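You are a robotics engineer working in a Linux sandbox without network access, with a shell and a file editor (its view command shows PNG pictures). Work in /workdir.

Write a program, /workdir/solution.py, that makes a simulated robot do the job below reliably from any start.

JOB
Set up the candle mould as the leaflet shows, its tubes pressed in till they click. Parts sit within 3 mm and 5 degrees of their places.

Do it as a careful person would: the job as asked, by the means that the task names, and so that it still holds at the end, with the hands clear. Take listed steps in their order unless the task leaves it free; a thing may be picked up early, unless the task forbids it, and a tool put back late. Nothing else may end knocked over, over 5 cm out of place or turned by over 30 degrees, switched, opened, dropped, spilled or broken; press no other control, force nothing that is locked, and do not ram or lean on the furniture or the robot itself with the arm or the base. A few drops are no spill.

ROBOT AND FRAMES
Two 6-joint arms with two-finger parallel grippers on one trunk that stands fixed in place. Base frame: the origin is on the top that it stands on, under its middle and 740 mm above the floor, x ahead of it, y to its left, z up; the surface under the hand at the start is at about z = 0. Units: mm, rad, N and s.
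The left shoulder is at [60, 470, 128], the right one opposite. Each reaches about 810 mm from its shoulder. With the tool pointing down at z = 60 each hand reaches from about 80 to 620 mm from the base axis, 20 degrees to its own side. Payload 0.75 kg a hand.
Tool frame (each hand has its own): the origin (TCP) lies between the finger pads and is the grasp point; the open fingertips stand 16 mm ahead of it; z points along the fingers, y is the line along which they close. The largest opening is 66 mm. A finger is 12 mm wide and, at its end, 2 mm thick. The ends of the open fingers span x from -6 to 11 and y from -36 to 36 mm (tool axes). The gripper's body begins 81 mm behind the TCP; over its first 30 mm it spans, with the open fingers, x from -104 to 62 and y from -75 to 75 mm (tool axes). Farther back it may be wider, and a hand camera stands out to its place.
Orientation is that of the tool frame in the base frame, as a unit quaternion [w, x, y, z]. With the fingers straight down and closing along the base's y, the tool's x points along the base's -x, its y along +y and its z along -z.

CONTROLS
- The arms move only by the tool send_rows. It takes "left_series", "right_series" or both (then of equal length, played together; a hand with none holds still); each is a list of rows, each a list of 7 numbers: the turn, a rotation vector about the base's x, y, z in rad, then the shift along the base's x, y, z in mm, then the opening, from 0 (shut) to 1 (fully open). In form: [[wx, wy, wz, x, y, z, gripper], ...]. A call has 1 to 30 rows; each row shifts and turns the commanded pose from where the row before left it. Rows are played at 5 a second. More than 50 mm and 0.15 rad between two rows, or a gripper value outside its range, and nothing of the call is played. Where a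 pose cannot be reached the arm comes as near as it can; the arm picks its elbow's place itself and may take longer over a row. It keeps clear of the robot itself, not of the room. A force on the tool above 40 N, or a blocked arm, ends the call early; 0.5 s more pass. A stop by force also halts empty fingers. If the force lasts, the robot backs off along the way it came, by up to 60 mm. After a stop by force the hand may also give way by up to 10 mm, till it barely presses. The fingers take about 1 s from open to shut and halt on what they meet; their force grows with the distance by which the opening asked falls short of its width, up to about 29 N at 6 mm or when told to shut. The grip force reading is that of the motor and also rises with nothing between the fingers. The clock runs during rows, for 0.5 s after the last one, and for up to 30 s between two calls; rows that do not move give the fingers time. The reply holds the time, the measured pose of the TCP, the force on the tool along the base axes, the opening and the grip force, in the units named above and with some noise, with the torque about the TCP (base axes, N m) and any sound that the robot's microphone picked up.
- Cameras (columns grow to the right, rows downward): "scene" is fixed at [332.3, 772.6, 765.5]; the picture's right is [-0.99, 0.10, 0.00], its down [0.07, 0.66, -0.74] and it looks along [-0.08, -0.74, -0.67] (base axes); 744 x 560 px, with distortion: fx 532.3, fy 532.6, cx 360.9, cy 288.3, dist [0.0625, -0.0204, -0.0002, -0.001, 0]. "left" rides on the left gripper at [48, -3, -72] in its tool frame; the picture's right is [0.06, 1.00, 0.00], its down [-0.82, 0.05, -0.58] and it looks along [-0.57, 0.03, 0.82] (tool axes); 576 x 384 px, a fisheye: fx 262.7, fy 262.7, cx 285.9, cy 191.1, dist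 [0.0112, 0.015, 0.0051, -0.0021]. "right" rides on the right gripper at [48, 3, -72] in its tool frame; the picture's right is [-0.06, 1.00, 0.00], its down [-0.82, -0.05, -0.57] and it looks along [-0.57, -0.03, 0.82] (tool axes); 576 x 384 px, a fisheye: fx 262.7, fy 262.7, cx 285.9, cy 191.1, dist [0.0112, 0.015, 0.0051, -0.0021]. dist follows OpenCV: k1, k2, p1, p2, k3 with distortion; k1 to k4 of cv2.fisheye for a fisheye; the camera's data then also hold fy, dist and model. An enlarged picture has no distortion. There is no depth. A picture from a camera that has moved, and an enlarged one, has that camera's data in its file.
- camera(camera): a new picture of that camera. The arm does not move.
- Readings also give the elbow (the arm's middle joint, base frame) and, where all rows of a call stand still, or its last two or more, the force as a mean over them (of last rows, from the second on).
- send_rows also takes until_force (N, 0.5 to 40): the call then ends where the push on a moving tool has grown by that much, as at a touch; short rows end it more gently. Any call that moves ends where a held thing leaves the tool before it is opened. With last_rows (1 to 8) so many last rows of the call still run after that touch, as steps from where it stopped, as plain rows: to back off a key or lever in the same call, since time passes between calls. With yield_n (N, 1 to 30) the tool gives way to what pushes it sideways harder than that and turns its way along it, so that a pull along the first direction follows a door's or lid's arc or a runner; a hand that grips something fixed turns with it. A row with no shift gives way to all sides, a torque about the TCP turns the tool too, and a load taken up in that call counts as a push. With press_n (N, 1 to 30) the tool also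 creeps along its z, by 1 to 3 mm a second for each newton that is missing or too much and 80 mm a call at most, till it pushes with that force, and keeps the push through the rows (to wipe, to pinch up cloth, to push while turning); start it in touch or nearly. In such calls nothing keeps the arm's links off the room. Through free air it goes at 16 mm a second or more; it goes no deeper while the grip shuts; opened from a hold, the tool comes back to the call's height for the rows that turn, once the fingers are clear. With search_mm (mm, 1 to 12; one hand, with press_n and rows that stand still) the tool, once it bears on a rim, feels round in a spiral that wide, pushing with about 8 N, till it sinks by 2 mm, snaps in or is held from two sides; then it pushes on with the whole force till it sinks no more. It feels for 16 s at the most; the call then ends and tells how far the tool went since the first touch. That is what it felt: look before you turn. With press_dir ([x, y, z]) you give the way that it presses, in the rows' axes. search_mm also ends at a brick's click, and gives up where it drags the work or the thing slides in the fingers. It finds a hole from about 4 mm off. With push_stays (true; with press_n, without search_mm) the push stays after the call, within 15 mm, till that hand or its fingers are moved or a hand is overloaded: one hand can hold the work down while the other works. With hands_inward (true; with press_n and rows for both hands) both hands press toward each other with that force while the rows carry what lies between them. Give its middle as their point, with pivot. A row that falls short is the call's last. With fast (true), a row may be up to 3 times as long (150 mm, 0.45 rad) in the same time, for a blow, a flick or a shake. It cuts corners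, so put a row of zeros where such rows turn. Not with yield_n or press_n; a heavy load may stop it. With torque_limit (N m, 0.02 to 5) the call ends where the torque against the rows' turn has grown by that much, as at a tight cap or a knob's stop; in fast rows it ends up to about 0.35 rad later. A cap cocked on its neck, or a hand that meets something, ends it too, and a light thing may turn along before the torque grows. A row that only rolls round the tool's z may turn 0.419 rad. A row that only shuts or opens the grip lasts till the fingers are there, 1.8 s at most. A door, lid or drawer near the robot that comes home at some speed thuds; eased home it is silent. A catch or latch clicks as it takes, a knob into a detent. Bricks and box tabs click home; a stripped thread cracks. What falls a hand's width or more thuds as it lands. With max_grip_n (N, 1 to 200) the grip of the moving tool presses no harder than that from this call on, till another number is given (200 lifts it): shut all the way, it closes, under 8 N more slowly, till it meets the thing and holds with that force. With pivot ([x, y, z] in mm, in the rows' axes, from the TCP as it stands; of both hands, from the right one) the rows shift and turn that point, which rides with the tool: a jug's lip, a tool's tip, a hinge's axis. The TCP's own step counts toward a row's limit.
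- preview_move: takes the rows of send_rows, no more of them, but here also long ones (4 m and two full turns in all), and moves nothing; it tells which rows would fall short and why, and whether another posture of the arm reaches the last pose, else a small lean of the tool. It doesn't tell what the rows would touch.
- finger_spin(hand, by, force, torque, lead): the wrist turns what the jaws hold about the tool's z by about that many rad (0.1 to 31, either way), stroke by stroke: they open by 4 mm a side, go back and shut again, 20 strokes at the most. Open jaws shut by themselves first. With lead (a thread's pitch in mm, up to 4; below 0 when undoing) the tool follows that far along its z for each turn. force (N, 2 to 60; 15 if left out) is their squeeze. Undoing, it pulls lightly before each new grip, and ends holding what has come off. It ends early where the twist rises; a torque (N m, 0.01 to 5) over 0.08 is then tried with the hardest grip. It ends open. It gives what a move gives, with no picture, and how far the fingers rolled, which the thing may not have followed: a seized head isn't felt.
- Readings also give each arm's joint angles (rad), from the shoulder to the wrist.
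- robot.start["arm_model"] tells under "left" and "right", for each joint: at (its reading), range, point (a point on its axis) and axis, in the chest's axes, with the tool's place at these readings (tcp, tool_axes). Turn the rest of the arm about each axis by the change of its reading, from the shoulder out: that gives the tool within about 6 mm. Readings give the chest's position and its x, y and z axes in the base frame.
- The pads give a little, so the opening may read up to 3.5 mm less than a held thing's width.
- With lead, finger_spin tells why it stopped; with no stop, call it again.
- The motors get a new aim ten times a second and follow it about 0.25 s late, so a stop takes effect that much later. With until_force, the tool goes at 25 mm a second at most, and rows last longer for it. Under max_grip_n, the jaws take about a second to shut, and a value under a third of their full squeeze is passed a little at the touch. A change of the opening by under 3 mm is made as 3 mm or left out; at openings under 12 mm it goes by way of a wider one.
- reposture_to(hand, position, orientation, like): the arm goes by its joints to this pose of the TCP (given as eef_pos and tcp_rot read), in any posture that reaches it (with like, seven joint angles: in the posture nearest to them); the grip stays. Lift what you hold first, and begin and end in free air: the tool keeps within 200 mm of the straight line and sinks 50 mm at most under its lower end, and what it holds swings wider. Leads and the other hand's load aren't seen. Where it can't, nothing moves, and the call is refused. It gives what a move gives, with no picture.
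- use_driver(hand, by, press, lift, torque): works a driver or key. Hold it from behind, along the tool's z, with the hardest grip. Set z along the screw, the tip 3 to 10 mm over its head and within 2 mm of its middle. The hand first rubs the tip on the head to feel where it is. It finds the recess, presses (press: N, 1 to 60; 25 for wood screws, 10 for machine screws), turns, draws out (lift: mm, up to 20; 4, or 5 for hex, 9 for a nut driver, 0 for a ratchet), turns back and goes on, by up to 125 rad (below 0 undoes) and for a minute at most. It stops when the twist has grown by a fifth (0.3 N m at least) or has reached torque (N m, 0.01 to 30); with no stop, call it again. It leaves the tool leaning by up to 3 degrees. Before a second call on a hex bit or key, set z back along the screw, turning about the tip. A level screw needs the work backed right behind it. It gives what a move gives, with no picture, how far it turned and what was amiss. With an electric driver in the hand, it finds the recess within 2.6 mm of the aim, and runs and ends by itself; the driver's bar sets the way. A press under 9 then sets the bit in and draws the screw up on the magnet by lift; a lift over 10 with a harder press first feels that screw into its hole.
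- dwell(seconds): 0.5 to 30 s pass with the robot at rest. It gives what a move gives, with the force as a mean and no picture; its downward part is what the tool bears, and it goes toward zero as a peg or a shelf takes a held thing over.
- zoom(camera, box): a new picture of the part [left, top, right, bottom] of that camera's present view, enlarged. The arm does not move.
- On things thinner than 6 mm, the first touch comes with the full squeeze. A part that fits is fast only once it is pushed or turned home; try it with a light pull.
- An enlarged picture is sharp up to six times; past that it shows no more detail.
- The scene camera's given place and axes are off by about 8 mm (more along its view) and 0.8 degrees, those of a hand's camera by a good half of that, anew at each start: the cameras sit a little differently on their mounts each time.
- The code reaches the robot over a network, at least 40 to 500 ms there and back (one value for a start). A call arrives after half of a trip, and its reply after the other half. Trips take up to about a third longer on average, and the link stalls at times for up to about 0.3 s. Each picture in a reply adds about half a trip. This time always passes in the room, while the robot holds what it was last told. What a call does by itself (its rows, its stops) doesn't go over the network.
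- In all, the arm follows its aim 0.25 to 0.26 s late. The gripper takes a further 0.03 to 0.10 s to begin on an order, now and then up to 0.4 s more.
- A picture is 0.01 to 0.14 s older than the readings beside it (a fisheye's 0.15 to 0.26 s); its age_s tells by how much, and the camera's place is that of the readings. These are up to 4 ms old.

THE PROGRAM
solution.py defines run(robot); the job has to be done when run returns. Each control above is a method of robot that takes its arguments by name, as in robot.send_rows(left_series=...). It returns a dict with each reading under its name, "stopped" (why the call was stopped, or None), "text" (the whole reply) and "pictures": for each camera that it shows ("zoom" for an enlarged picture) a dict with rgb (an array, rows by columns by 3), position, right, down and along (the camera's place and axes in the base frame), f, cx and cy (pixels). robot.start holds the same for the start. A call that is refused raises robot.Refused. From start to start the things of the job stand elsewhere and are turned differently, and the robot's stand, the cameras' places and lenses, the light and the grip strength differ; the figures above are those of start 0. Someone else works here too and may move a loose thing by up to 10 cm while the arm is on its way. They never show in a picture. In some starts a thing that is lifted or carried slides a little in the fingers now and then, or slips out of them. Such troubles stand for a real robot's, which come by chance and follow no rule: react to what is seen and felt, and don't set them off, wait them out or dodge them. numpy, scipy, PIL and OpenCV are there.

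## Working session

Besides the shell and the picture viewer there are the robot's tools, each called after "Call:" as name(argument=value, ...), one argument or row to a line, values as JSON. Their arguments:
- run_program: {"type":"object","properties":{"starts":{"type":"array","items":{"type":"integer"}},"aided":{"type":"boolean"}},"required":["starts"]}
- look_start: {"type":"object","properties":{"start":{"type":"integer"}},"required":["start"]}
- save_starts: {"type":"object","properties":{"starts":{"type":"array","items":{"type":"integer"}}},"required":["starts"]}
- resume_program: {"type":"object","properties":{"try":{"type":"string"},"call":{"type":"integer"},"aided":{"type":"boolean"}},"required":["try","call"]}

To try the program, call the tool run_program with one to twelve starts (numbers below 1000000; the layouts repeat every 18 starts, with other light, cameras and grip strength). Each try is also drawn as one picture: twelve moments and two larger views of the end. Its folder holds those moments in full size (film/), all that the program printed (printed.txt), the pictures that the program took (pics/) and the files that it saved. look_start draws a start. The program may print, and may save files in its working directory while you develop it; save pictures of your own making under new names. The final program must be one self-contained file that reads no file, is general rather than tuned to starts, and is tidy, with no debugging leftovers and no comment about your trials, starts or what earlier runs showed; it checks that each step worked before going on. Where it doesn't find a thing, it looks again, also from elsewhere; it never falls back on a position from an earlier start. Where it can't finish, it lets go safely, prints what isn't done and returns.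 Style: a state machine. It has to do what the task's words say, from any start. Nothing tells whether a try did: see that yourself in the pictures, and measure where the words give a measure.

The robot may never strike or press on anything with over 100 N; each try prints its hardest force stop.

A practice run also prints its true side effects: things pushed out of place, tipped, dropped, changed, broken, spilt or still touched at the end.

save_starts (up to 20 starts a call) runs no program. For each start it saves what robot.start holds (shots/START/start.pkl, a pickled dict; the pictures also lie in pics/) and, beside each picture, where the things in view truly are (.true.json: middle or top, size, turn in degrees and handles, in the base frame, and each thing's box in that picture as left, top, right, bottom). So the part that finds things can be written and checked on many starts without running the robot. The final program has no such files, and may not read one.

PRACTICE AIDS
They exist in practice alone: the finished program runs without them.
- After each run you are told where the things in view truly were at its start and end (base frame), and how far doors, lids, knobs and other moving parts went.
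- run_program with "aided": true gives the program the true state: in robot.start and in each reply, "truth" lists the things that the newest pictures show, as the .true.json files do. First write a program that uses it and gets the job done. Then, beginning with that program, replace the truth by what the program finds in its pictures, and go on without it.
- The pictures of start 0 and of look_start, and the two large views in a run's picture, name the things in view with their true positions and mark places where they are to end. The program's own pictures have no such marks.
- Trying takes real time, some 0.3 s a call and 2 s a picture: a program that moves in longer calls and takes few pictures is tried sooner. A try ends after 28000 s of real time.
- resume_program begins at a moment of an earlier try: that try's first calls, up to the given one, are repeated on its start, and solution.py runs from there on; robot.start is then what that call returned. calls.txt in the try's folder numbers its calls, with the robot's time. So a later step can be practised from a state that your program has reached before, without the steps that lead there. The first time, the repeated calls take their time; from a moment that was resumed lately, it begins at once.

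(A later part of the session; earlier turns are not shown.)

```bash
cd /workdir; ls; ls runs | tail -5; wc -l src/*.py; cat dev/x5.py; cat dev/hooks.py
```

```text
__pycache__
bak
dev
pics
runs
shots
solution.py
src
start0
tmp
017_start37
018_start37
019_start47
020_start47
021_start47
    96 src/a_geom.py
   165 src/b_shape.py
   152 src/c_parts.py
   229 src/d_view.py
   269 src/e_arm.py
   127 src/f_room.py
   212 src/g_find.py
    94 src/h_calib.py
   173 src/i_plan.py
   185 src/j_scout.py
   188 src/k_hands.py
   225 src/m_job.py
  2115 total
def rep(arm,tool,tag):
    r=last(); log('  ',tag,dd(twist_between(tool,arm.tool))[3:],r.get(arm.name+'_mean force') or r[arm.name+'_wrist_force'],[l for l in r['text'].split('\n') if 'heard' in l])
def run(robot):
    R=REC[0]=Rec(robot)
    try:
        J=resumed(R); rig=J.rig; J.doubt=False
        for a in rig.arms: a.read(robot.start); a.holding=None
        def press():
            rig.heard.add('pop'); J.run(J.choose)
        press()
        arm=rig.arms[0]; bar=J.room.one('bar'); B=J.room.one('base').T
        sg=np.sign(B[1,0])
        for y,pt,steps in ((B[:3,1],(30*sg,8.05+5,SEATS['bar']+BAR_HEIGHT-5),(0,2,4,6,8,10,12,14,16,10,4,-3)),(B[:3,0]*sg,((94.7+5)*sg,0,SEATS['pan']+20),(0,1,2,3,4,5,6,7,8,10,4,-3))):
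            J.scout.take_turn(arm); rig.set_gap(arm,0)
            at=B@pose(pt)@alike('bar')@pose(turn=spin(1,np.pi))@pose(-TIPS)
            c=J.planner.track_costs(arm,np.stack([backed(at,80),backed(at,60)],-3),0); t0=at[c.argmin()]
            J.hands.go_above(arm,backed(t0,50),(20,0)); rig.line(arm,backed(t0,40),10)
            pan=J.room.one('pan'); b0=J.scout.measure(rig.view(arm,surround(pan.shape,pan.T,10)),pan,pan.T); t0=shifted(t0,b0[:3,3]-pan.T[:3,3]); rig.line(arm,shifted(t0,y*3),6)
            for s in steps:
                rig.line(arm,shifted(t0,-y*s),2,free=False); rep(arm,t0,f'side {s}')
                n=J.scout.measure(rig.view(arm,surround(pan.shape,pan.T,10)),pan,shifted(b0,-y*max(s-5,0)),2)
                if n is not None: log('      pan moved',dd(twist_between(b0,n)))
            rig.line(arm,shifted(t0,Z*55+y*5),8); rep(arm,t0,'up')
            press()
    except Exception: log(traceback.format_exc())
    finally: R.save()


# ---- development hooks (not part of the final program)
import sys,os,pickle,time,traceback
sys.path.insert(0,'/workdir/dev')
from rec import Rec
np.set_printoptions(precision=2,suppress=True,linewidth=170)
LOG=open('out.txt','w'); REC=[None]
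def ncall(): return len(REC[0].log)-1
def log(*a): print(f'[{ncall()}]',*a,file=LOG,flush=True)
def dd(t): return np.r_[t[:3]/DEG,t[3:]].round(1)
def _draw(view,shape,T,others):
    im=view.rgb[:,:,::-1].copy(); o=Outline(view,shape,T,others)
    if len(o.pixels):
        w,g=view.edges_across(o.pixels,o.normals,4); hit=((np.abs(w)<1.5)&(g>0.3)).any(1)
        for p,h in zip(o.pixels,hit): cv2.circle(im,(int(p[0]*8+.5),int(p[1]*8+.5)),7,(0,255,0) if h else (255,0,255),-1,cv2.LINE_AA,3)
    return im
_fit=fit_shape; NF=[0]
def fit_shape(views,shape,T0,ways,tries=4):
    f=_fit(views,shape,T0,ways,tries); who=sys._getframe(1).f_code.co_name
    if who not in('see_landmarks','sharpened','see_base','see_fingers') and not(who=='fit_held' and sys._getframe(2).f_code.co_name=='<genexpr>'):
        if who in('fit','fit_held'): who=sys._getframe(2).f_code.co_name
        name=[k for k,s in SHAPES.items() if s is shape]; NF[0]+=1; os.makedirs('fits',exist_ok=True); v,others=views[0]
        log(f'   fit{NF[0]}',who,name[0] if name else '?',f'{f.score:.2f} n{f.count} m{f.merit:.2f}',dd(twist_between(T0,f.T)))
        cv2.imwrite(f'fits/{NF[0]}.jpg',_draw(v,shape,f.T,others))
        pickle.dump(dict(call=ncall(),kind=name[0] if name else None,T0=T0,T=f.T,ways=ways,cam=v.T,tool=v.tool,gap=v.gap,who=who,lens={k:x for k,x in v.lens.items() if k!='rgb'},
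            others=[([k for k,s in SHAPES.items() if s is sh] or ['fingers'])[0:1]+[T] for sh,T in others]),open(f'fits/{NF[0]}.pkl','wb'))
    return f
_settle=Rig.settle
def settle(self,arm,goal,point,*a,**k):
    n=ncall(); e0=np.linalg.norm(apply(arm.tool,point)-apply(goal,point)); _settle(self,arm,goal,point,*a,**k)
    log(f'   settle {e0:.1f} ->',(apply(arm.tool,point)-apply(goal,point)).round(1),(twist_between(goal,arm.tool)[:3]/DEG).round(1),ncall()-n)
Rig.settle=settle
def last(): return [r for n,k,r in REC[0].log if 'clock' in r][-1]
def save_state(job,name,state):
    job.state_name=state
    r=job.rig.robot; job.rig.robot=None; c=job.scout.calibration; keep=c.sightings,c.bearings; c.sightings,c.bearings=[],[]
    job.ncall=ncall()+getattr(job,'call0',0); open(f'state_{name}.pkl','wb').write(_dumps(job)); job.rig.robot=r; c.sightings,c.bearings=keep
import io
class _P(pickle.Pickler):
    def persistent_id(s,o): return o.__name__ if isinstance(o,type) and globals().get(o.__name__) is o and o.__module__==__name__ else None
class _U(pickle.Unpickler):
    def persistent_load(s,n): return globals()[n]
def _dumps(o):
    import copyreg
    class P(_P):
        def reducer_override(s,x):
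            if type(x).__module__==__name__ and not isinstance(x,type) and hasattr(x,'__dict__'): return (copyreg._reconstructor,(type(x),object,None),x.__dict__)
            return NotImplemented
    b=io.BytesIO(); P(b).dump(o); return b.getvalue()
def load_state(path,robot):
    job=_U(open(path,'rb')).load(); job.rig.robot=robot; job.call0=job.ncall
    job.room.fixed=Room(job.rig).fixed; job.rig.heard=job.rig.heard if isinstance(job.rig.heard,set) else set()
    for k,v in dict(furthest=0,tried_grasps=[]).items(): job.__dict__.setdefault(k,v)
    for t in job.room.things: t.__dict__.setdefault('home',t.slot is not None)
    return job
def resumed(robot):
    return load_state(open('/workdir/tmp/resume_'+os.getcwd().split('start')[-1]).read().strip(),robot) if robot.start['clock']>1 else None
def print(*a,file=None,**k):
    import builtins
    builtins.print(*a,file=file,**k) if file else (builtins.print(*a),log('PRINT',*a))
def _wrap_state(name):
    f=getattr(Job,name)
    def g(self):
        if name in('choose',) and self.room.things: save_state(self,f'{ncall()+getattr(self,"call0",0)}',name)
        p=self.plan
        log('>>',name,f'{last()["clock"]:.0f}s',(p.arm.name,p.thing.kind,p.thing.middle.round(),p.slot,round(p.cost,1),p.gap) if name=='take' else '')
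        if name in('set_in','take','release','press','carry','recover','search','put_down','press_down','check'): save_state(self,f'{ncall()+getattr(self,"call0",0)}',name)
        r=f(self)
        if name in('survey','search'): log([(t.kind,*t.middle[:2].round().astype(int).tolist()) for t in self.room.things if t.slot is None])
        return r
    g.__name__=name; setattr(Job,name,g)
for _n in [n for n,f in vars(Job).items() if callable(f) and f.__code__.co_argcount==1 and n not in('due','__init__','unpressed','seated')]: _wrap_state(_n)
def _rep(arm,tag,goal=None):
    r=last(); log('  ',tag,dd(twist_between(goal,arm.carried)) if goal is not None else '',r.get(arm.name+'_mean force') or r[arm.name+'_wrist_force'],arm.gap,r[arm.name+'_grip_force'],[l for l in r['text'].split('\n') if 'heard' in l])
_push=Rig.push
def push(self,arm,goal,force,point,*a,**k):
    _push(self,arm,goal,force,point,*a,**k); _rep(arm,f'push {np.linalg.norm(force):.0f} {dd(twist_between(goal,arm.tool))}')
Rig.push=push
_lower=Hands.lower
def lower(self,arm,goal):
    _rep(arm,'lined',goal); r=_lower(self,arm,goal); _rep(arm,f'lowered {r}',goal); return r
Hands.lower=lower
_inspect=Hands.inspect
def inspect(self,arm,thing):
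    r=_inspect(self,arm,thing); s,seat=self.support(thing.kind,thing.slot)
    log('   inspect',r,thing.kind,dd(twist_between(squared(thing.T,s.T@seat,thing.kind),thing.T))); return r
Hands.inspect=inspect
def run(robot):
    R=REC[0]=Rec(robot); t0=time.time(); c0=time.process_time()
    try:
        J=resumed(R) or Job(R)
        J.run(getattr(J,getattr(J,'state_name','survey')))
    except Exception: log(traceback.format_exc())
    finally: R.save(); log('END real',round(time.time()-t0),'cpu',round(time.process_time()-c0),'MB',__import__('resource').getrusage(0).ru_maxrss//1024,'heard',[(i,l) for i,(n,k,r) in enumerate(R.log) for l in r.get('text','').split('\n') if 'heard' in l])
```

```bash
cd /workdir; cat src/m_job.py; cat src/k_hands.py
```

```text
# ------------------------------------------------------------------ the job

ORDER = (("tube", SLOTS), ("pan", (0.0,)), ("bar", (0.0,)), ("pin", SLOTS))


class Job:
    """A state machine: each state is a method that does one step and gives the next state."""
    PATIENCE = 12   # troubles that it bears without getting any further

    def __init__(self, robot):
        self.rig = Rig(robot)
        self.room = Room(self.rig)
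        self.scout, self.planner = Scout(self.rig, self.room), Planner(self.room)
        self.hands = Hands(self.rig, self.room, self.scout)
        self.plan = self.last_seen = None
        self.troubles = self.furthest = self.misfits = 0
        self.tried_grasps, self.doubt = [], False

    def run(self, state):
        while state:
            try:
                state = state()
            except (Failed, Stopped) as trouble:
                print(f"{state.__name__}: {trouble}")
                self.troubles += 1
                self.doubt |= isinstance(trouble, (Misplaced, Stopped))
                beyond = self.troubles - self.PATIENCE
                state = self.recover if beyond < 0 else self.give_up if beyond < 4 else self.report

    def seated(self, *kinds):
        return [thing for thing in self.room.things if thing.slot is not None and thing.kind in kinds]

    def due(self):
        """The kind of part whose turn it is, and its empty places."""
        for kind, slots in ORDER:
            empty = [slot for slot in slots if all(thing.slot != slot for thing in self.seated(kind))]
            if empty:
                return kind, empty
        return None, []

    def unpressed(self):
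        """A tube that is tipped a little comes loose with a sound, which doesn't tell which one it was."""
        if self.rig.has_heard(UNCLICK):
            for tube in self.seated("tube"):
                tube.home = False
        return sorted((tube for tube in self.seated("tube") if not tube.home), key=lambda tube: tube.slot)

    def lose(self, thing):
        self.last_seen = thing.middle * (1, 1, 0)
        if thing in self.room.things:
            self.room.things.remove(thing)

    def survey(self):
        if not self.scout.first_survey():
            raise Failed("the base cannot be found")
        return self.choose

    def choose(self):
        self.plan, (kind, slots) = None, self.due()
        if self.doubt:
            return self.check
        if len(self.seated(*PART_BALLS)) > self.furthest:
            self.furthest, self.troubles = len(self.seated(*PART_BALLS)), 0
        if self.unpressed() and not (kind and self.seated("pan")):
            return self.press_down
        if kind is None:
            return self.finish
        loose = [thing for thing in self.room.all(kind) if thing.slot is None]
        if len(loose) < len(slots):
            return self.search
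        for thing in loose:
            if not thing.sure and not (kind == "pin" and thing.upright) and not self.scout.examine(thing):
                self.lose(thing)
                raise Failed(f"the {kind} is not where it was")
        plans = [plan for thing in loose for plan in self.planner.plans(thing, slots)]
        if not plans:
            loose[0].sure = False
            raise Failed(f"no hand can take the {kind}")
        self.plan = min(plans, key=lambda plan: plan.cost + 12 * sum(
            np.abs(twist_between(tool, plan.thing.T @ plan.grasp) / (0.2, 0.2, 0.2, 9, 9, 9)).max() < 1
            for tool in self.tried_grasps))
        return self.take

    def search(self):
        kind = self.due()[0]
        for view in self.scout.search_views(self.last_seen):
            self.scout.refresh(view)
            if self.scout.missing()[kind] <= 0:
                return self.choose
        raise Misplaced(f"a {kind} cannot be found")

    def take(self):
        plan, self.misfits = self.plan, 0
        self.tried_grasps.append(plan.thing.T @ plan.grasp)
        self.hands.approach(plan)
        self.hands.grasp(plan)
        self.hands.lift(plan.arm, LIFTS[plan.thing.kind])
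        return self.carry

    def carry(self):
        arm, thing = self.plan.arm, self.plan.thing
        if self.misfits > 4:
            return self.put_down
        if not self.scout.find_held(arm):
            self.misfits += 2
            self.scout.park(arm)
            raise Failed(f"the {thing.kind} cannot be made out in the hand")
        held = replace(self.plan, grasp=inv(arm.in_hand))
        plans = self.planner.finished([held], self.due()[1])
        if not plans:
            return self.put_down
        self.plan = min(plans, key=lambda plan: plan.cost + 3 * (plan.slot != held.slot))
        self.misfits += 1
        self.hands.go_above(arm, shifted(self.plan.goal @ held.grasp, Z * ENTRIES[thing.kind]), (35, 22))
        return self.set_in

    def set_in(self):
        plan = self.plan
        plan.goal = self.hands.line_up(plan)
        if not self.hands.lower(plan.arm, plan.goal):
            raise Failed(f"the {plan.thing.kind} does not go in")
        return self.press if plan.thing.kind == "tube" else self.release

    def press(self):
        self.plan.thing.home = self.hands.press_held(self.plan.arm, self.plan.goal)
        return self.release

    def release(self):
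        plan, self.plan = self.plan, None
        plan.thing.slot = plan.slot
        self.hands.let_go(plan.arm)
        self.doubt |= not self.hands.inspect(plan.arm, plan.thing) or self.due()[0] is None
        return self.choose

    def press_down(self):
        """Press a tube home from above: directly, or through its pin, the bar and the pan."""
        tube = self.unpressed()[0]
        top = next((pin for pin in self.seated("pin") if pin.slot == tube.slot), tube)
        plan = self.planner.pressing(top)
        if not np.isfinite(plan.cost):
            raise Misplaced(f"no hand can press on the {top.kind}")
        self.hands.bear_down(plan)
        tube.home = True
        if tube in self.unpressed():
            raise Failed("a tube has come loose")
        return self.choose

    def check(self):
        """Look over the mould: its parts may have left their places, and a lost one may have fallen in."""
        kind, slots = self.due()
        unproven = self.seated("pan", "bar", "pin") or self.seated("tube")
        lost = [Thing(kind, self.planner.seat(kind, slot), slot) for slot in slots if self.scout.missing()[kind] > 0]
        seen = set()
        top = apply(self.room.one("base").T, Z * SEATS["pan"])
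        for arm in self.scout.face(top, without=self.room.things):
            view = self.rig.view(arm) if lost else None
            fallen = [thing for thing in lost if agreement([view], thing, self.room.scenery()) > 0.45][:1]
            self.room.things += fallen
            unproven, lost = unproven + fallen, []
            verdicts = {thing: self.hands.inspect(arm, thing) for thing in unproven}
            seen.update(thing for thing in unproven if verdicts[thing] is not None)
            unproven = [thing for thing in unproven if not verdicts[thing]]
            if not unproven:
                break
        self.doubt = False
        for thing in unproven:
            thing.slot, thing.home = None, False
            if thing not in seen:
                self.lose(thing)
        if unproven:
            raise Failed(f"the {unproven[0].kind} does not sit in its place")
        return self.choose

    def put_down(self):
        arm = self.plan.arm
        goal = self.planner.resting_place(arm, self.due()[1])
        if goal is None:
            self.scout.park(arm)
            raise Failed(f"the {arm.holding.kind} cannot be laid down")
        self.hands.lay_down(arm, goal)
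        self.troubles += 1
        return self.choose if self.troubles < self.PATIENCE else self.give_up

    def recover(self):
        """Get the hand clear after a trouble, and go on with what it still holds."""
        if not self.plan:
            return self.choose if self.room.things else self.survey
        arm, thing = self.plan.arm, self.plan.thing
        if arm.holding and arm.gap > 2.5:
            above = SEATS[thing.kind] + ENTRIES[thing.kind] + 20 - arm.carried[2, 3]
            near = self.plan.slot is not None and np.linalg.norm((arm.carried - self.plan.goal)[:2, 3]) < 30
            if near and above > 0:
                self.hands.lift(arm, above)
            return self.carry
        if arm.holding:
            thing.T, arm.holding, self.doubt = arm.carried, None, True
            self.rig.call("dwell", seconds=2)
        self.rig.set_gap(arm, release_gap(thing.kind))
        if np.linalg.norm(arm.tool[:3, 3] - thing.middle) < 110:
            self.rig.line(arm, backed(arm.tool, 30), 10)
        self.lose(thing)
        return self.choose

    def give_up(self):
        if self.plan and self.plan.arm.holding:
            return self.put_down if self.recover() == self.carry else self.finish
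        return self.finish

    def finish(self):
        for arm in sorted(self.rig.arms, key=lambda arm: abs(arm.tool[1, 3])):
            self.scout.park(arm)
        return self.choose if self.troubles < self.PATIENCE and self.unpressed() else self.report

    def report(self):
        undone = [f"{len(slots) - len(self.seated(kind))} {kind}(s) not set in"
                  for kind, slots in ORDER if len(self.seated(kind)) < len(slots)]
        undone += [f"{len(self.unpressed())} tube(s) not pressed home"] * bool(self.unpressed())
        print("Not done: " + ", ".join(undone) if undone else "The candle mould is set up.")


def run(robot):
    job = Job(robot)
    job.run(job.survey)


# ------------------------------------------------------------------ handling

CLICK, UNCLICK = "snap", "pop"      # what is heard when a tube goes home, and when it comes loose again
# A part that is held up no more than this above its seat is past the lead-in.
PAST_ENTRY = {"tube": 13.0, "pan": 3.5, "bar": 5.5, "pin": 7.0}


class Failed(Exception):
    """A step did not work."""


class Misplaced(Failed):
    """A part that has been set in may have left its place."""


def strays(kind, A, B, top=False):
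    """How far a part's ends, or just its top, lie apart between two poses."""
    ends = np.outer((1,) if top else (0, 1), Z * TUBE_LENGTH if kind == "tube" else Z * PIN_LENGTH)
    ends = ends if kind in ROUND else np.outer((-1, 1), X * 80)
    return np.linalg.norm(apply(A, ends) - apply(B, ends), axis=1).max()


def squared(T, goal, kind):
    """The goal, turned about its axis so that the part looks the same but has least far to turn."""
    if kind in ROUND:
        return pose(goal[:3, 3], turn_onto(T[:3, 2], goal[:3, 2]) @ T[:3, :3])
    return max(goal @ alike(kind), key=lambda G: G[:3, 0] @ T[:3, 0])


class Hands:
    """Takes parts and sets them in, correcting each move by what the hand's camera sees."""

    def __init__(self, rig, room, scout):
        self.rig, self.room, self.scout = rig, room, scout

    def go_above(self, arm, tool, heights):
        for height, back in itertools.product(heights, (0, 30)):
            q = arm.solve(shifted(backed(tool, back), Z * height))
            if self.room.clearance(arm, q, load=arm.load) > 8:
                return self.room.go(arm, q)
        self.room.go(arm, arm.solve(tool))

    def approach(self, plan):
        """Come over a loose part and see that it is still there."""
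        arm, thing = plan.arm, plan.thing
        self.scout.take_turn(arm)
        self.rig.set_gap(arm, FULL_GAP)
        self.go_above(arm, backed(thing.T @ plan.grasp, HOVER), (130, 90, 50))
        self.scout.refresh(self.rig.view(arm))
        if thing not in self.room.things:
            raise Failed(f"the {thing.kind} has been moved")

    def close_in(self, plan, stops):
        """Bring the fingers just short of their place on a part, measuring it at each stop; gives its pose."""
        arm, thing, rig, T = plan.arm, plan.thing, self.rig, plan.thing.T
        rig.set_gap(arm, plan.gap)
        for distance in stops:
            rig.line(arm, backed(T @ plan.grasp, distance), 15)
            view = rig.view(arm, surround(thing.shape, T, 10))
            T = self.scout.measure(view, thing, T, 1.2 if thing.kind == "pin" else 0.4)
            if T is None or np.linalg.norm(Thing(thing.kind, T).middle - thing.middle) > 12:
                raise Failed(f"the {thing.kind} is not under the hand")
        rig.settle(arm, backed(T @ plan.grasp, 20), TIPS, 0.9, (T @ plan.grasp)[:3, 2])
        return T

    def grasp(self, plan):
        arm, thing, rig = plan.arm, plan.thing, self.rig
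        thing.T = self.close_in(plan, (HOVER, 22))
        tool = thing.T @ plan.grasp
        rig.line(arm, tool, 7)
        rig.settle(arm, tool, TIPS, 1.0, tool[:3, 0], 2)
        rig.set_gap(arm, 0)
        if abs(arm.gap - WIDTHS[thing.kind] + 1.5) > 4:
            raise Failed(f"the fingers missed the {thing.kind}")
        arm.holding, arm.in_hand = thing, inv(arm.tool) @ thing.T
        arm.in_hand[1, 3] -= apply(inv(arm.tool), thing.middle)[1]

    def lift(self, arm, height):
        self.rig.line(arm, shifted(arm.tool, Z * height), 8, free=False)

    def support(self, kind, slot):
        """What the part is to rest on, and its seat in that thing's axes."""
        if kind == "tube":
            return self.room.one("base"), pose((slot, 0, SOCKET_FLOOR))
        if kind == "pan":
            return Thing("stand", self.room.one("base").T), pose(Z * SEATS["pan"])
        if kind == "bar":
            return self.room.one("pan"), pose(Z * SADDLE_FLOOR)
        bar = self.room.one("bar")
        along = slot * np.sign(bar.T[:3, 0] @ self.room.one("base").T[:3, 0])
        return bar, pose((along, 0, BAR_HEIGHT - PIN_SHAFT))

    def view_of(self, arm, shape, T, support):
        return self.rig.view(arm, np.vstack([surround(shape, T, 5), surround(support.shape, support.T, 0)]))

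    def line_up(self, plan):
        """Bring the held part just over its place; gives the pose that it has when it is home."""
        arm, thing, rig = plan.arm, plan.thing, self.rig
        support, seat = self.support(thing.kind, plan.slot)
        depth = ENTRIES[thing.kind]
        for turn in range(6):
            view = self.view_of(arm, thing.shape, arm.carried, support)
            if not self.scout.measure_held(arm, view) or strays(thing.kind, inv(plan.grasp), arm.in_hand) > 14:
                raise Failed(f"the {thing.kind} has shifted in the fingers")
            seen = self.scout.measure(view, support, support.T)
            if seen is None:
                raise Misplaced(f"the place for the {thing.kind} cannot be made out")
            mouth = apply(seen @ seat, Z * depth)
            goal = flat_pose(*mouth[:2], yaw_of(seen[:3, 0]), mouth[2] - depth)
            goal = squared(arm.carried if turn else plan.goal, goal, thing.kind)
            off = twist_between(arm.carried, shifted(goal, Z * depth))
            if off[5] > -9 and np.linalg.norm(off[3:5]) < 0.7 + 0.15 * turn and np.linalg.norm(off[:3]) < DEG:
                break
            tool = shifted(goal @ inv(arm.in_hand), Z * (depth + 5))
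            if turn == 0:
                rig.line(arm, shifted(tool, Z * 3), 8)
            rig.line(arm, tool, 8)
            rig.settle(arm, tool, arm.in_hand[:3, 3], 0.6, Z, 3)
        return goal

    def lower(self, arm, goal):
        """Lower the part onto its seat; False if it is held up on the way."""
        kind = arm.holding.kind
        for height, speed in ((PIN_SHAFT - 14, 2.5), (PIN_SHAFT - 45, 5), (1, 6)) if kind == "pin" else ((0, 2),):
            self.rig.line(arm, shifted(goal @ inv(arm.in_hand), Z * height), speed, free=False)
            if arm.carried[2, 3] - goal[2, 3] > height + PAST_ENTRY[kind]:
                return False
        return True

    def press_held(self, arm, goal):
        """Press the held tube down, harder and harder, till it clicks or the fingers slide on it."""
        self.rig.has_heard(CLICK)
        for force in (14, 24, 31, 38):
            self.rig.push(arm, goal @ inv(arm.in_hand), -Z * force, goal[:3, 3])
            clicked, height = self.rig.has_heard(CLICK), arm.carried[2, 3] - goal[2, 3]
            if clicked or not -3 < height < 6:
                break
        self.rig.relax(arm)
        if height >= 6 and not clicked:
            raise Failed("the tube sticks in the socket's mouth")
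        return clicked

    def bear_down(self, plan):
        """Press on a part from above with shut fingers, as hard as any push fit needs."""
        arm, rig = plan.arm, self.rig
        self.scout.take_turn(arm)
        self.go_above(arm, backed(plan.thing.T @ plan.grasp, HOVER), (20,))
        tool = self.close_in(plan, (HOVER,)) @ plan.grasp
        rig.line(arm, tool, 4, free=False)
        for force in (12, 38):
            rig.push(arm, tool, -Z * force, apply(tool, TIPS), rows=4 + force // 6)
            borne = abs(arm.tool[2, 3] - tool[2, 3] + 2) < 6
            if not borne:
                break
        rig.relax(arm)
        rig.line(arm, backed(arm.tool, 30), 6, free=False)
        if not borne:
            raise Misplaced(f"the fingers do not bear on the {plan.thing.kind}")

    def lay_down(self, arm, goal):
        tool = goal @ inv(arm.in_hand)
        self.go_above(arm, tool, (60, 40))
        self.rig.line(arm, shifted(tool, Z * 12), 8)
        self.rig.line(arm, tool, 3, free=False)
        self.let_go(arm)

    def let_go(self, arm):
        thing, arm.holding = arm.holding, None
        thing.T, thing.sure = arm.carried, False
        self.rig.set_gap(arm, release_gap(thing.kind))
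        self.rig.line(arm, backed(arm.tool, HOVER), 10)

    def inspect(self, arm, thing):
        """Does the part sit in its place? None if this view does not tell. Updates the part's pose."""
        support, seat = self.support(thing.kind, thing.slot)
        view = self.view_of(arm, thing.shape, thing.T, support)
        below = self.scout.measure(view, support, support.T)
        if below is None:
            return None
        seen = self.scout.measure(view, thing, below @ inv(support.T) @ thing.T, 1.5)
        if seen is None:
            return None
        seen = support.T @ inv(below) @ seen
        placed = squared(seen, support.T @ seat, thing.kind)
        thing.T, thing.sure = seen if strays(thing.kind, seen, placed, top=True) > 3.5 else placed, True
        return thing.T is placed
```

Call:
resume_program(
  try="021_start47",
  call=526,
)

```text
start 47: the program ran to its end; ended at 1646 s after 249 calls; force stops 0; side effects: none; picture: runs/022_start47/film.png
truly, at the start (base frame, mm): pouring pan middle [272.0, -362.0, 13.0], turned 150.0 degrees; wick bar middle [409.0, -190.0, 9.0], turned 62.0 degrees; wick pin middle [316.0, 352.0, 79.0], turned -79.0 degrees; wick pin middle [328.0, 293.0, 79.0], turned -79.0 degrees; wick pin middle [339.0, 235.0, 79.0], turned -79.0 degrees; mould tube middle [401.0, 8.0, 14.0], turned -105.0 degrees; mould tube middle [223.0, 121.0, 60.0], turned 147.0 degrees; mould tube middle [448.0, 142.0, 14.0], turned 154.0 degrees; pin block middle [326.0, 294.0, 25.0], turned -79.0 degrees; tube block middle [230.0, 270.0, 11.0], turned -90.0 degrees; leaflet middle [662.0, -68.0, 133.0], turned -90.0 degrees
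truly, at the end (base frame, mm): pouring pan middle [260.0, -1.0, 147.0], turned -90.0 degrees; wick bar middle [260.0, -2.0, 158.0], turned -90.0 degrees; wick pin middle [260.0, -2.0, 111.0], turned -46.0 degrees; wick pin middle [259.0, 59.0, 111.0], turned -37.0 degrees; wick pin middle [259.0, -62.0, 111.0], turned -90.0 degrees; mould tube middle [260.0, 0.0, 80.0], turned 18.0 degrees; mould tube middle [260.0, -60.0, 80.0], turned 133.0 degrees; mould tube middle [260.0, 60.0, 80.0], turned -16.0 degrees; pin block middle [326.0, 294.0, 25.0], turned -79.0 degrees; tube block middle [230.0, 270.0, 11.0], turned -90.0 degrees
press_down: a tube has come loose
The candle mould is set up.
press_down: a tube has come loose
The candle mould is set up.
press_down: a tube has come loose
press_down: a tube has come loose
The candle mould is set up.
```

```bash
cd /workdir; cat src/i_plan.py src/j_scout.py
```

```text
# ------------------------------------------------------------------ choosing grasps

SEATS = {"tube": SOCKET_FLOOR, "pan": SOCKET_FLOOR + FLANGE_TOP, "bar": SOCKET_FLOOR + FLANGE_TOP + SADDLE_FLOOR}
SEATS["pin"] = SEATS["bar"] + BAR_HEIGHT - PIN_SHAFT
ENTRIES = {"tube": SOCKET_RIM - SOCKET_FLOOR, "pan": TUBE_LENGTH - FLANGE_TOP,     # how deep each goes in
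           "bar": SADDLE_TOP - SADDLE_FLOOR, "pin": PIN_SHAFT}
WIDTHS = {"tube": 25.9, "pan": 52.9, "bar": 16.1, "pin": 15.6}
LIFTS = {"tube": 40, "pan": 40, "bar": 40, "pin": PIN_BLOCK_TOP + 10}
HOVER = 45.0
DETOUR = 200.0      # the cost of having to lay a part down and take it anew
PADS, TIPS = np.array([3, 0, 5.5]), np.array([3.4, 0, 15.5])    # in the tool's axes


@dataclass
class Grasp:
    tool: np.ndarray    # the tool's pose in the part's axes
    cost: float


def side_grasp(height, dip, depth, cost):
    """Across a round part; with the part upright, the tool dips below level and has its camera on top."""
    turn = spin(1, (90 + dip) * DEG) @ spin(2, np.pi)
    return Grasp(pose(Z * height, turn) @ pose(Z * depth - TIPS), cost)


def top_grasp(along, height, lean, cost):
    """Across a long part from above; leaning raises the camera."""
    tip = (along, 0, height + 5 * abs(np.sin(lean * DEG)))
    return Grasp(pose(tip, spin(1, (180 + lean) * DEG)) @ pose(-TIPS), cost)


GRASPS = {
    "tube": [side_grasp(height, dip, 10, abs(height - 84) / 12 + abs(dip - 27) / 7)
             for height in (60, 72, 84, 93) for dip in (5, 13, 20, 27, 35, 43)],
    "pin": [side_grasp(PIN_LENGTH - 9, dip, depth, cost + 6.5 - depth)
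            for dip, cost in ((10, 3), (20, 1), (30, 0), (40, 1.5), (50, 10)) for depth in (6.5, 4)],
    "pan": [top_grasp(along, 3.5, lean, abs(along) / 12 + abs(lean - 10) / 10)
            for along in (-40, -20, 0, 20, 40) for lean in (-25, -10, 0, 10, 20, 30)],
    "bar": [top_grasp(along, 4.0, lean, abs(along) / 12 + abs(lean - 10) / 10)
            for along in (-50, -25, 0, 25, 50) for lean in (-25, -10, 0, 10, 20, 30)]}
# Shut fingers bear down wedged in a tube's mouth, or with their lowest corner on a pin's head.
PRESSES = {"tube": [top_grasp(0, TUBE_LENGTH - 11, lean, abs(lean)) for lean in (0, -8, 8, -15, 15)],
           "pin": [top_grasp(-4.5 * np.sign(lean), PIN_LENGTH, lean, abs(lean) / 10)
                   for lean in (0, -15, 15, -30, 30)]}


def alike(kind):
    """The turns that leave a part looking the same."""
    return pose(turn=spin(2, np.arange(0, 360, 15 if kind in ROUND else 180) * DEG))


def release_gap(kind):
    return min(WIDTHS[kind] + 14, FULL_GAP)


def backed(tool, distance):
    return tool @ pose(-Z * distance)


def ease(q):
    """Grows as a posture nears the ends of the joints' ranges."""
    spare = np.minimum(q - JOINT_LOW, JOINT_HIGH - q)
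    return (np.maximum(1 - spare / np.array([0.3, 0.2, 0.35, 0.2, 0.2, 0.2]), 0) ** 2).sum(-1) * 5


def crowding(room):
    """Grows as the room around the hand shrinks."""
    return np.where(room > 1.5, 40 / (np.clip(room, 1.5, 30) + 1), np.inf)


@dataclass
class Plan:
    cost: float
    arm: Arm
    thing: Thing
    grasp: np.ndarray       # the tool's pose in the thing's axes as it lies
    gap: float
    goal: np.ndarray = None  # the pose that the thing is to get
    slot: float = None


class Planner:
    def __init__(self, room):
        self.room = room

    def seat(self, kind, slot):
        return self.room.one("base").T @ pose((slot, 0, SEATS[kind]))

    def track_costs(self, arm, tracks, gap, **things):
        """For runs of tool poses (..., step, 4, 4): how good each is; infinite if the arm can't follow it."""
        q = arm.solve(tracks)
        smooth = np.abs(np.diff(q, axis=-2)).max((-1, -2)) < 0.9
        q[~smooth] = np.nan
        room = self.room.clearance(arm, q, gap, other_arm=False, **things).min(-1)
        return np.where(smooth, crowding(room) + ease(np.nan_to_num(q)).max(-1), np.inf)

    def taking(self, arm, thing, grasps):
        """For each grasp: its least cost, with the tool's pose on the thing and the opening for that."""
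        tools = np.array([alike(thing.kind) @ grasp.tool for grasp in grasps])
        at = thing.T @ tools
        lift = LIFTS[thing.kind]
        tracks = np.stack([backed(at, HOVER), backed(at, HOVER / 2), at, shifted(at, Z * lift / 2),
                           shifted(at, Z * lift)], -3)
        gaps = np.unique(np.minimum(WIDTHS[thing.kind] + np.array([7, 12, 20]), FULL_GAP))
        costs = np.array([self.track_costs(arm, tracks, gap, handled=thing) + 40 / (gap - WIDTHS[thing.kind])
                          for gap in gaps])
        costs += 12 * np.abs(at[..., 2, 1])
        best = [np.unravel_index(costs[:, g].argmin(), costs[:, g].shape) for g in range(len(grasps))]
        return [(costs[k, g, turn] + grasps[g].cost, tools[g, turn], gaps[k]) for g, (k, turn) in enumerate(best)]

    def setting(self, arm, thing, grasps, goals, depth):
        """For each tool pose on a part: the least cost of setting it down at a goal, and the pose for that."""
        goals = (np.reshape(goals, (-1, 1, 4, 4)) @ alike(thing.kind)).reshape(-1, 4, 4)
        at = goals @ np.array(grasps)[:, None]
        tracks = np.stack([shifted(at, Z * (depth + 20)), shifted(at, Z * depth / 2), at,
                           backed(at, HOVER / 2), backed(at, HOVER)], -3)
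        costs = self.track_costs(arm, tracks, release_gap(thing.kind), gone=thing)
        return costs.min(1), goals[costs.argmin(1)]

    def finished(self, plans, slots):
        """These ways to hold one part in one hand, each with every slot that it can be set into."""
        found = []
        for slot in slots if plans else ():
            arm, thing = plans[0].arm, plans[0].thing
            seat = self.seat(thing.kind, slot)
            if self.room.is_free(thing, seat):
                costs, goals = self.setting(arm, thing, [p.grasp for p in plans], seat, ENTRIES[thing.kind])
                found += [replace(plan, cost=plan.cost + cost, goal=goal, slot=slot)
                          for plan, cost, goal in zip(plans, costs, goals) if np.isfinite(cost)]
        return found

    def plans(self, thing, slots):
        """Ways to take the thing and set it into one of the slots; at a high cost, to take it only."""
        found = []
        for arm in self.room.rig.arms:
            takes = [Plan(cost, arm, thing, tool, gap) for cost, tool, gap
                     in self.taking(arm, thing, GRASPS[thing.kind]) if np.isfinite(cost)]
            found += self.finished(takes, slots) + [replace(plan, cost=plan.cost + DETOUR) for plan in takes]
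        return found

    def pressing(self, thing):
        """The best way to bear down on a part that has been set in."""
        plans = []
        for arm, press in itertools.product(self.room.rig.arms, PRESSES[thing.kind]):
            tools = alike(thing.kind) @ press.tool
            at = thing.T @ tools
            tracks = np.stack([backed(at, HOVER + 20), backed(at, HOVER / 2), at], -3)
            costs = self.track_costs(arm, tracks, 0, handled=thing)
            costs += np.abs(np.nan_to_num(arm.solve(at)) - arm.q).sum(1)
            plans.append(Plan(costs.min() + press.cost, arm, thing, tools[costs.argmin()], 0))
        return min(plans, key=lambda plan: plan.cost)

    def resting_place(self, arm, slots):
        """A free place on the table for the held part, if possible one from which it can be set in."""
        thing = arm.holding
        spots = np.array([(x, arm.side * y, 10) for x in range(150, 460, 30) for y in range(-90, 460, 30)], float)
        free = np.min([shape.distance(apply(inv(T), spots)) for shape, T in
                       self.room.fixed + self.room.scenery(thing)], 0)
        merit = np.minimum(free, 150) - 0.15 * np.linalg.norm(spots - (320, arm.side * 200, 10), axis=1)
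        options = []
        for spot, rest in itertools.product(spots[np.argsort(-merit)[:12:3]], RESTS[thing.kind]):
            goals = [flat_pose(*spot[:2], yaw) @ rest for yaw in np.arange(0, 360, 30) * DEG]
            for goal in [goal for goal in goals if self.room.is_free(thing, goal, 12)]:
                (cost,), (goal,) = self.setting(arm, thing, [inv(arm.in_hand)], goal, 20)
                options.append((cost, goal))
        options = sorted((option for option in options if np.isfinite(option[0])), key=lambda option: option[0])
        for _, goal in options[:16:2]:
            thing.T = goal
            if any(plan.slot is not None for plan in self.plans(thing, slots)):
                return goal
        return options[0][1] if options else None


# ------------------------------------------------------------------ looking

WANTED = {"leaflet": 1, "pin block": 1, "pin": 3, "tube block": 1, "pan": 1, "bar": 1, "tube": 3}
# For the left hand, mirrored for the right: the camera's place, its target (None: the base) and
# the bearing of its picture's top. The varied postures are what tells the joints' offsets apart.
SURVEY = (((270, 110, 400), None, -75), ((210, 300, 420), None, -60), ((130, 260, 400), (80, 220, 0), -140),
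          ((150, 250, 390), None, 120), ((330, 450, 400), (320, 440, 0), 50),
          ((440, 240, 400), (470, 200, 0), 15), ((400, 170, 400), None, 0))


def ways_to_lie(thing):
    """The poses that look alike from afar."""
    if thing.kind in ROUND and abs(thing.T[2, 2]) > 0.9:
        up = flat_pose(*thing.middle[:2], 0)
        return [thing.T] if thing.kind == "pin" else [up, up @ pose(Z * TUBE_LENGTH, spin(0, np.pi))]
    centre = apply(thing.T, thing.shape.bounds()[0])
    frame = flat_pose(*centre[:2], yaw_of(thing.T[:3, 2 if thing.kind in ROUND else 0]))
    return [frame @ rest for rest in RESTS[thing.kind]]


def surround(shape, T, margin):
    points = apply(T, shape.points[::3])
    return np.vstack([points + margin * way for way in (X, -X, Y, -Y)])


class Scout:
    """Finds the things and measures their poses with the hands' cameras."""

    def __init__(self, rig, room):
        self.rig, self.room, self.calibration = rig, room, Calibration(rig.arms)

    def park(self, arm):
        home = arm.solve(pose((330, arm.side * 450, 330), spin(1, np.pi - 0.5)))
        if np.abs(arm.q - home).max() > 0.15:
            self.room.go(arm, home)

    def take_turn(self, arm):
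        self.park(self.rig.other(arm))

    def tour(self, arm):
        """Pictures of this arm's side of the table, taken from above everything."""
        self.take_turn(arm)
        self.rig.set_gap(arm, FULL_GAP)
        mirror, calibration = np.array([1, arm.side, 1]), self.calibration
        for eye, target, bearing in SURVEY:
            centre = calibration.base.T[:3, 3] if calibration.base else (230, 0, 0)
            q = self.room.viewpoints(arm, eye * mirror, centre if target is None else target * mirror, TALLEST)
            if len(q):
                tops = -(arm.chain(q)[0] @ arm.mount)[:, :3, 1]
                self.room.go(arm, q[np.argmax(tops @ (rot(Z * bearing * DEG) @ X * mirror))], TALLEST)
                yield self.rig.view(arm)

    def calibrate(self, view):
        arm, calibration = view.arm, self.calibration
        if not calibration.knows_mount(arm):
            tips = np.array(list(itertools.product(both(18), both(48), (16, -22))))
            calibration.see_fingers(self.rig.view(arm, apply(arm.tool, tips)))
        if not calibration.sightings:
            found = Chart([place_view(view)], reach=400).matches("base", 1, 0.6)
            calibration.base = Thing("base", found[0][1]) if found else None
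        base = calibration.base
        if base and len(Outline(place_view(view), base.shape, base.T, [view.fingers]).points) > 350:
            calibration.see_base(self.rig.view(arm, surround(base.shape, base.T, 40)))

    def first_survey(self):
        views = []
        for arm in self.rig.arms:
            for view in self.tour(arm):
                views.append(view)
                self.calibrate(view)
        if min(map(self.calibration.count, self.rig.arms)) < 2:
            return False
        self.room.things = [self.calibration.base]
        chart = Chart([place_view(view) for view in views])
        self.room.table = chart.table_outline()
        find_things(chart, self.room, {**WANTED, "tube": 0})
        self.calibration.see_landmarks(views, self.room)
        self.find([place_view(view) for view in views])
        return True

    def missing(self):
        return {kind: count - len(self.room.all(kind)) for kind, count in WANTED.items()}

    def find(self, views, middle=(270, 0), reach=630):
        if max(self.missing().values()) > 0:
            find_things(Chart(views, middle, reach), self.room, self.missing())

    def refresh(self, view):
        """Forget the loose things that are not where they were, and find them anew in the view."""
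        for thing in list(self.room.things):
            if thing.slot is None and thing.kind in MARKS and thing is not view.arm.holding:
                if agreement([view], thing, self.room.fixed + self.room.scenery(thing), "table") > 0.6:
                    self.room.things.remove(thing)
        self.find([view], view.eye, 420)

    def face(self, point, distance=250.0, without=(), times=3):
        """Bring a camera to look down at a point, from a new place each time; gives its arm."""
        options = []
        for arm in self.rig.arms:
            inward = unit((arm.shoulder - point) * (1, 1, 0))
            for far, back, aside in itertools.product((1, 1.3), (0, 0.3, 0.6), (0, -0.3, 0.3)):
                eye = point + far * distance * unit(Z + back * inward + aside * np.cross(Z, inward))
                hidden = any(shape.blocks(apply(inv(T), [point]), apply(inv(T), eye))[0]
                             for shape, T in self.room.fixed + self.room.scenery(*without))
                cost = 5 * (far + back + abs(aside)) + 20 * hidden + np.linalg.norm(point - arm.shoulder) / 60
                options += [(cost + ease(q), arm, q, eye)
                            for q in self.room.viewpoints(arm, eye, point, SAFE_HEIGHT)[::2]]
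        for _ in range(times):
            if options:
                _, arm, q, eye = min(options, key=lambda o: o[0] + np.abs(o[2] - o[1].q).sum())
                self.take_turn(arm)
                self.rig.set_gap(arm, FULL_GAP)
                self.room.go(arm, q)
                yield arm
                options = [option for option in options if np.linalg.norm(option[3] - eye) > 100]

    def search_views(self, near):
        """Pictures of the place where something was lost, then of its surroundings, then of the whole table."""
        for way in (0 * X, X, Y, -X, -Y) if near is not None else ():
            for arm in self.face(near + 150 * way, distance=320, times=1):
                yield self.rig.view(arm)
        for arm in self.rig.arms:
            yield from self.tour(arm)

    def fit(self, view, thing, T, ways, tries=4):
        parts = self.room.all("tube") + self.room.all("base") if thing.kind == "stand" else [thing]
        others = [view.fingers, *self.room.scenery(*parts, view.arm.holding)]
        if view.arm.holding not in (None, thing):
            others.append((view.arm.holding.shape, view.tool @ view.arm.in_hand))
        return fit_shape([(view, others)], thing.shape, T, ways, tries)

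    def examine(self, thing):
        """Look closely at a loose thing to learn which way round it lies."""
        for arm in self.face(thing.middle, without=[thing], times=2):
            view = self.rig.view(arm, surround(thing.shape, thing.T, 18))
            fits = [self.fit(view, thing, T, table_ways(T, thing.middle, 3.5, 4, 2)) for T in ways_to_lie(thing)]
            best = max(fits, key=lambda fit: fit.evidence)
            if best.good(0.6):
                thing.T, thing.sure = best.T, True
                break
        return thing.sure

    def measure(self, view, thing, T, tilt=0.4):
        """The pose near T of a thing close to the hand, as that hand's camera sees it, or None."""
        middle = Thing(thing.kind, T).middle
        for shift, turn, height, lean in ((2.5, 1.5, 2.5, tilt), (6, 5, 4, 3 * tilt)):
            ways = np.vstack([table_ways(T, middle, shift, turn, height),
                              turns(T, middle, X * lean * DEG, Y * lean * DEG)])
            fit = self.fit(view, thing, T, ways, 7)
            if fit.good(0.6):
                return fit.T
        return None

    def fit_held(self, arm, view, in_hand, play):
        T, (x, y, z) = view.tool @ in_hand, view.tool[:3, :3].T
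        ways = np.vstack([slides(x * 2.5 * play, z * 2 * play, y * 0.5),
                          turns(T, apply(view.tool, PADS), y * 2.5 * play * DEG, z * 1.5 * DEG, x * DEG)])
        return fit_shape([(view, [view.fingers])], arm.holding.shape, T, ways)

    def measure_held(self, arm, view):
        """Update the pose of the held part in the hand, if it is near the one expected."""
        fit = self.fit_held(arm, view, arm.in_hand, 1)
        if not fit.good(0.8):
            fit = max(fit, self.fit_held(arm, view, arm.in_hand, 2.5), key=lambda f: f.merit)
        if fit.good(0.68):
            arm.in_hand = inv(view.tool) @ fit.T
        return fit.good(0.68)

    def find_held(self, arm):
        """Look for the held part in all the ways that it may have swung and slid between the fingers."""
        shape = arm.holding.shape
        if self.measure_held(arm, self.rig.view(arm, surround(shape, arm.carried, 12))):
            return True
        swings = pose(PADS, spin(1, np.arange(-180, 180, 10) * DEG)) @ pose(-PADS) @ arm.in_hand
        slid = {"tube": (0, -18, 25, 50), "pin": (0,)}.get(arm.holding.kind, (-25, 0, 25))
        along = Z if arm.holding.kind in ROUND else X
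        guesses = [swing @ pose(along * slide) for swing in swings for slide in slid]
        view = self.rig.view(arm, np.vstack([apply(arm.tool @ T, shape.points[::9]) for T in guesses]))
        guesses.sort(key=lambda T: -rough_match(view, shape, view.tool @ T, [view.fingers]))
        best = max((self.fit_held(arm, view, T, 2.5) for T in guesses[:24]), key=lambda fit: fit.evidence)
        if best.good(0.6):
            arm.in_hand = inv(view.tool) @ best.T
        return self.measure_held(arm, self.rig.view(arm, surround(shape, arm.carried, 12)))
```

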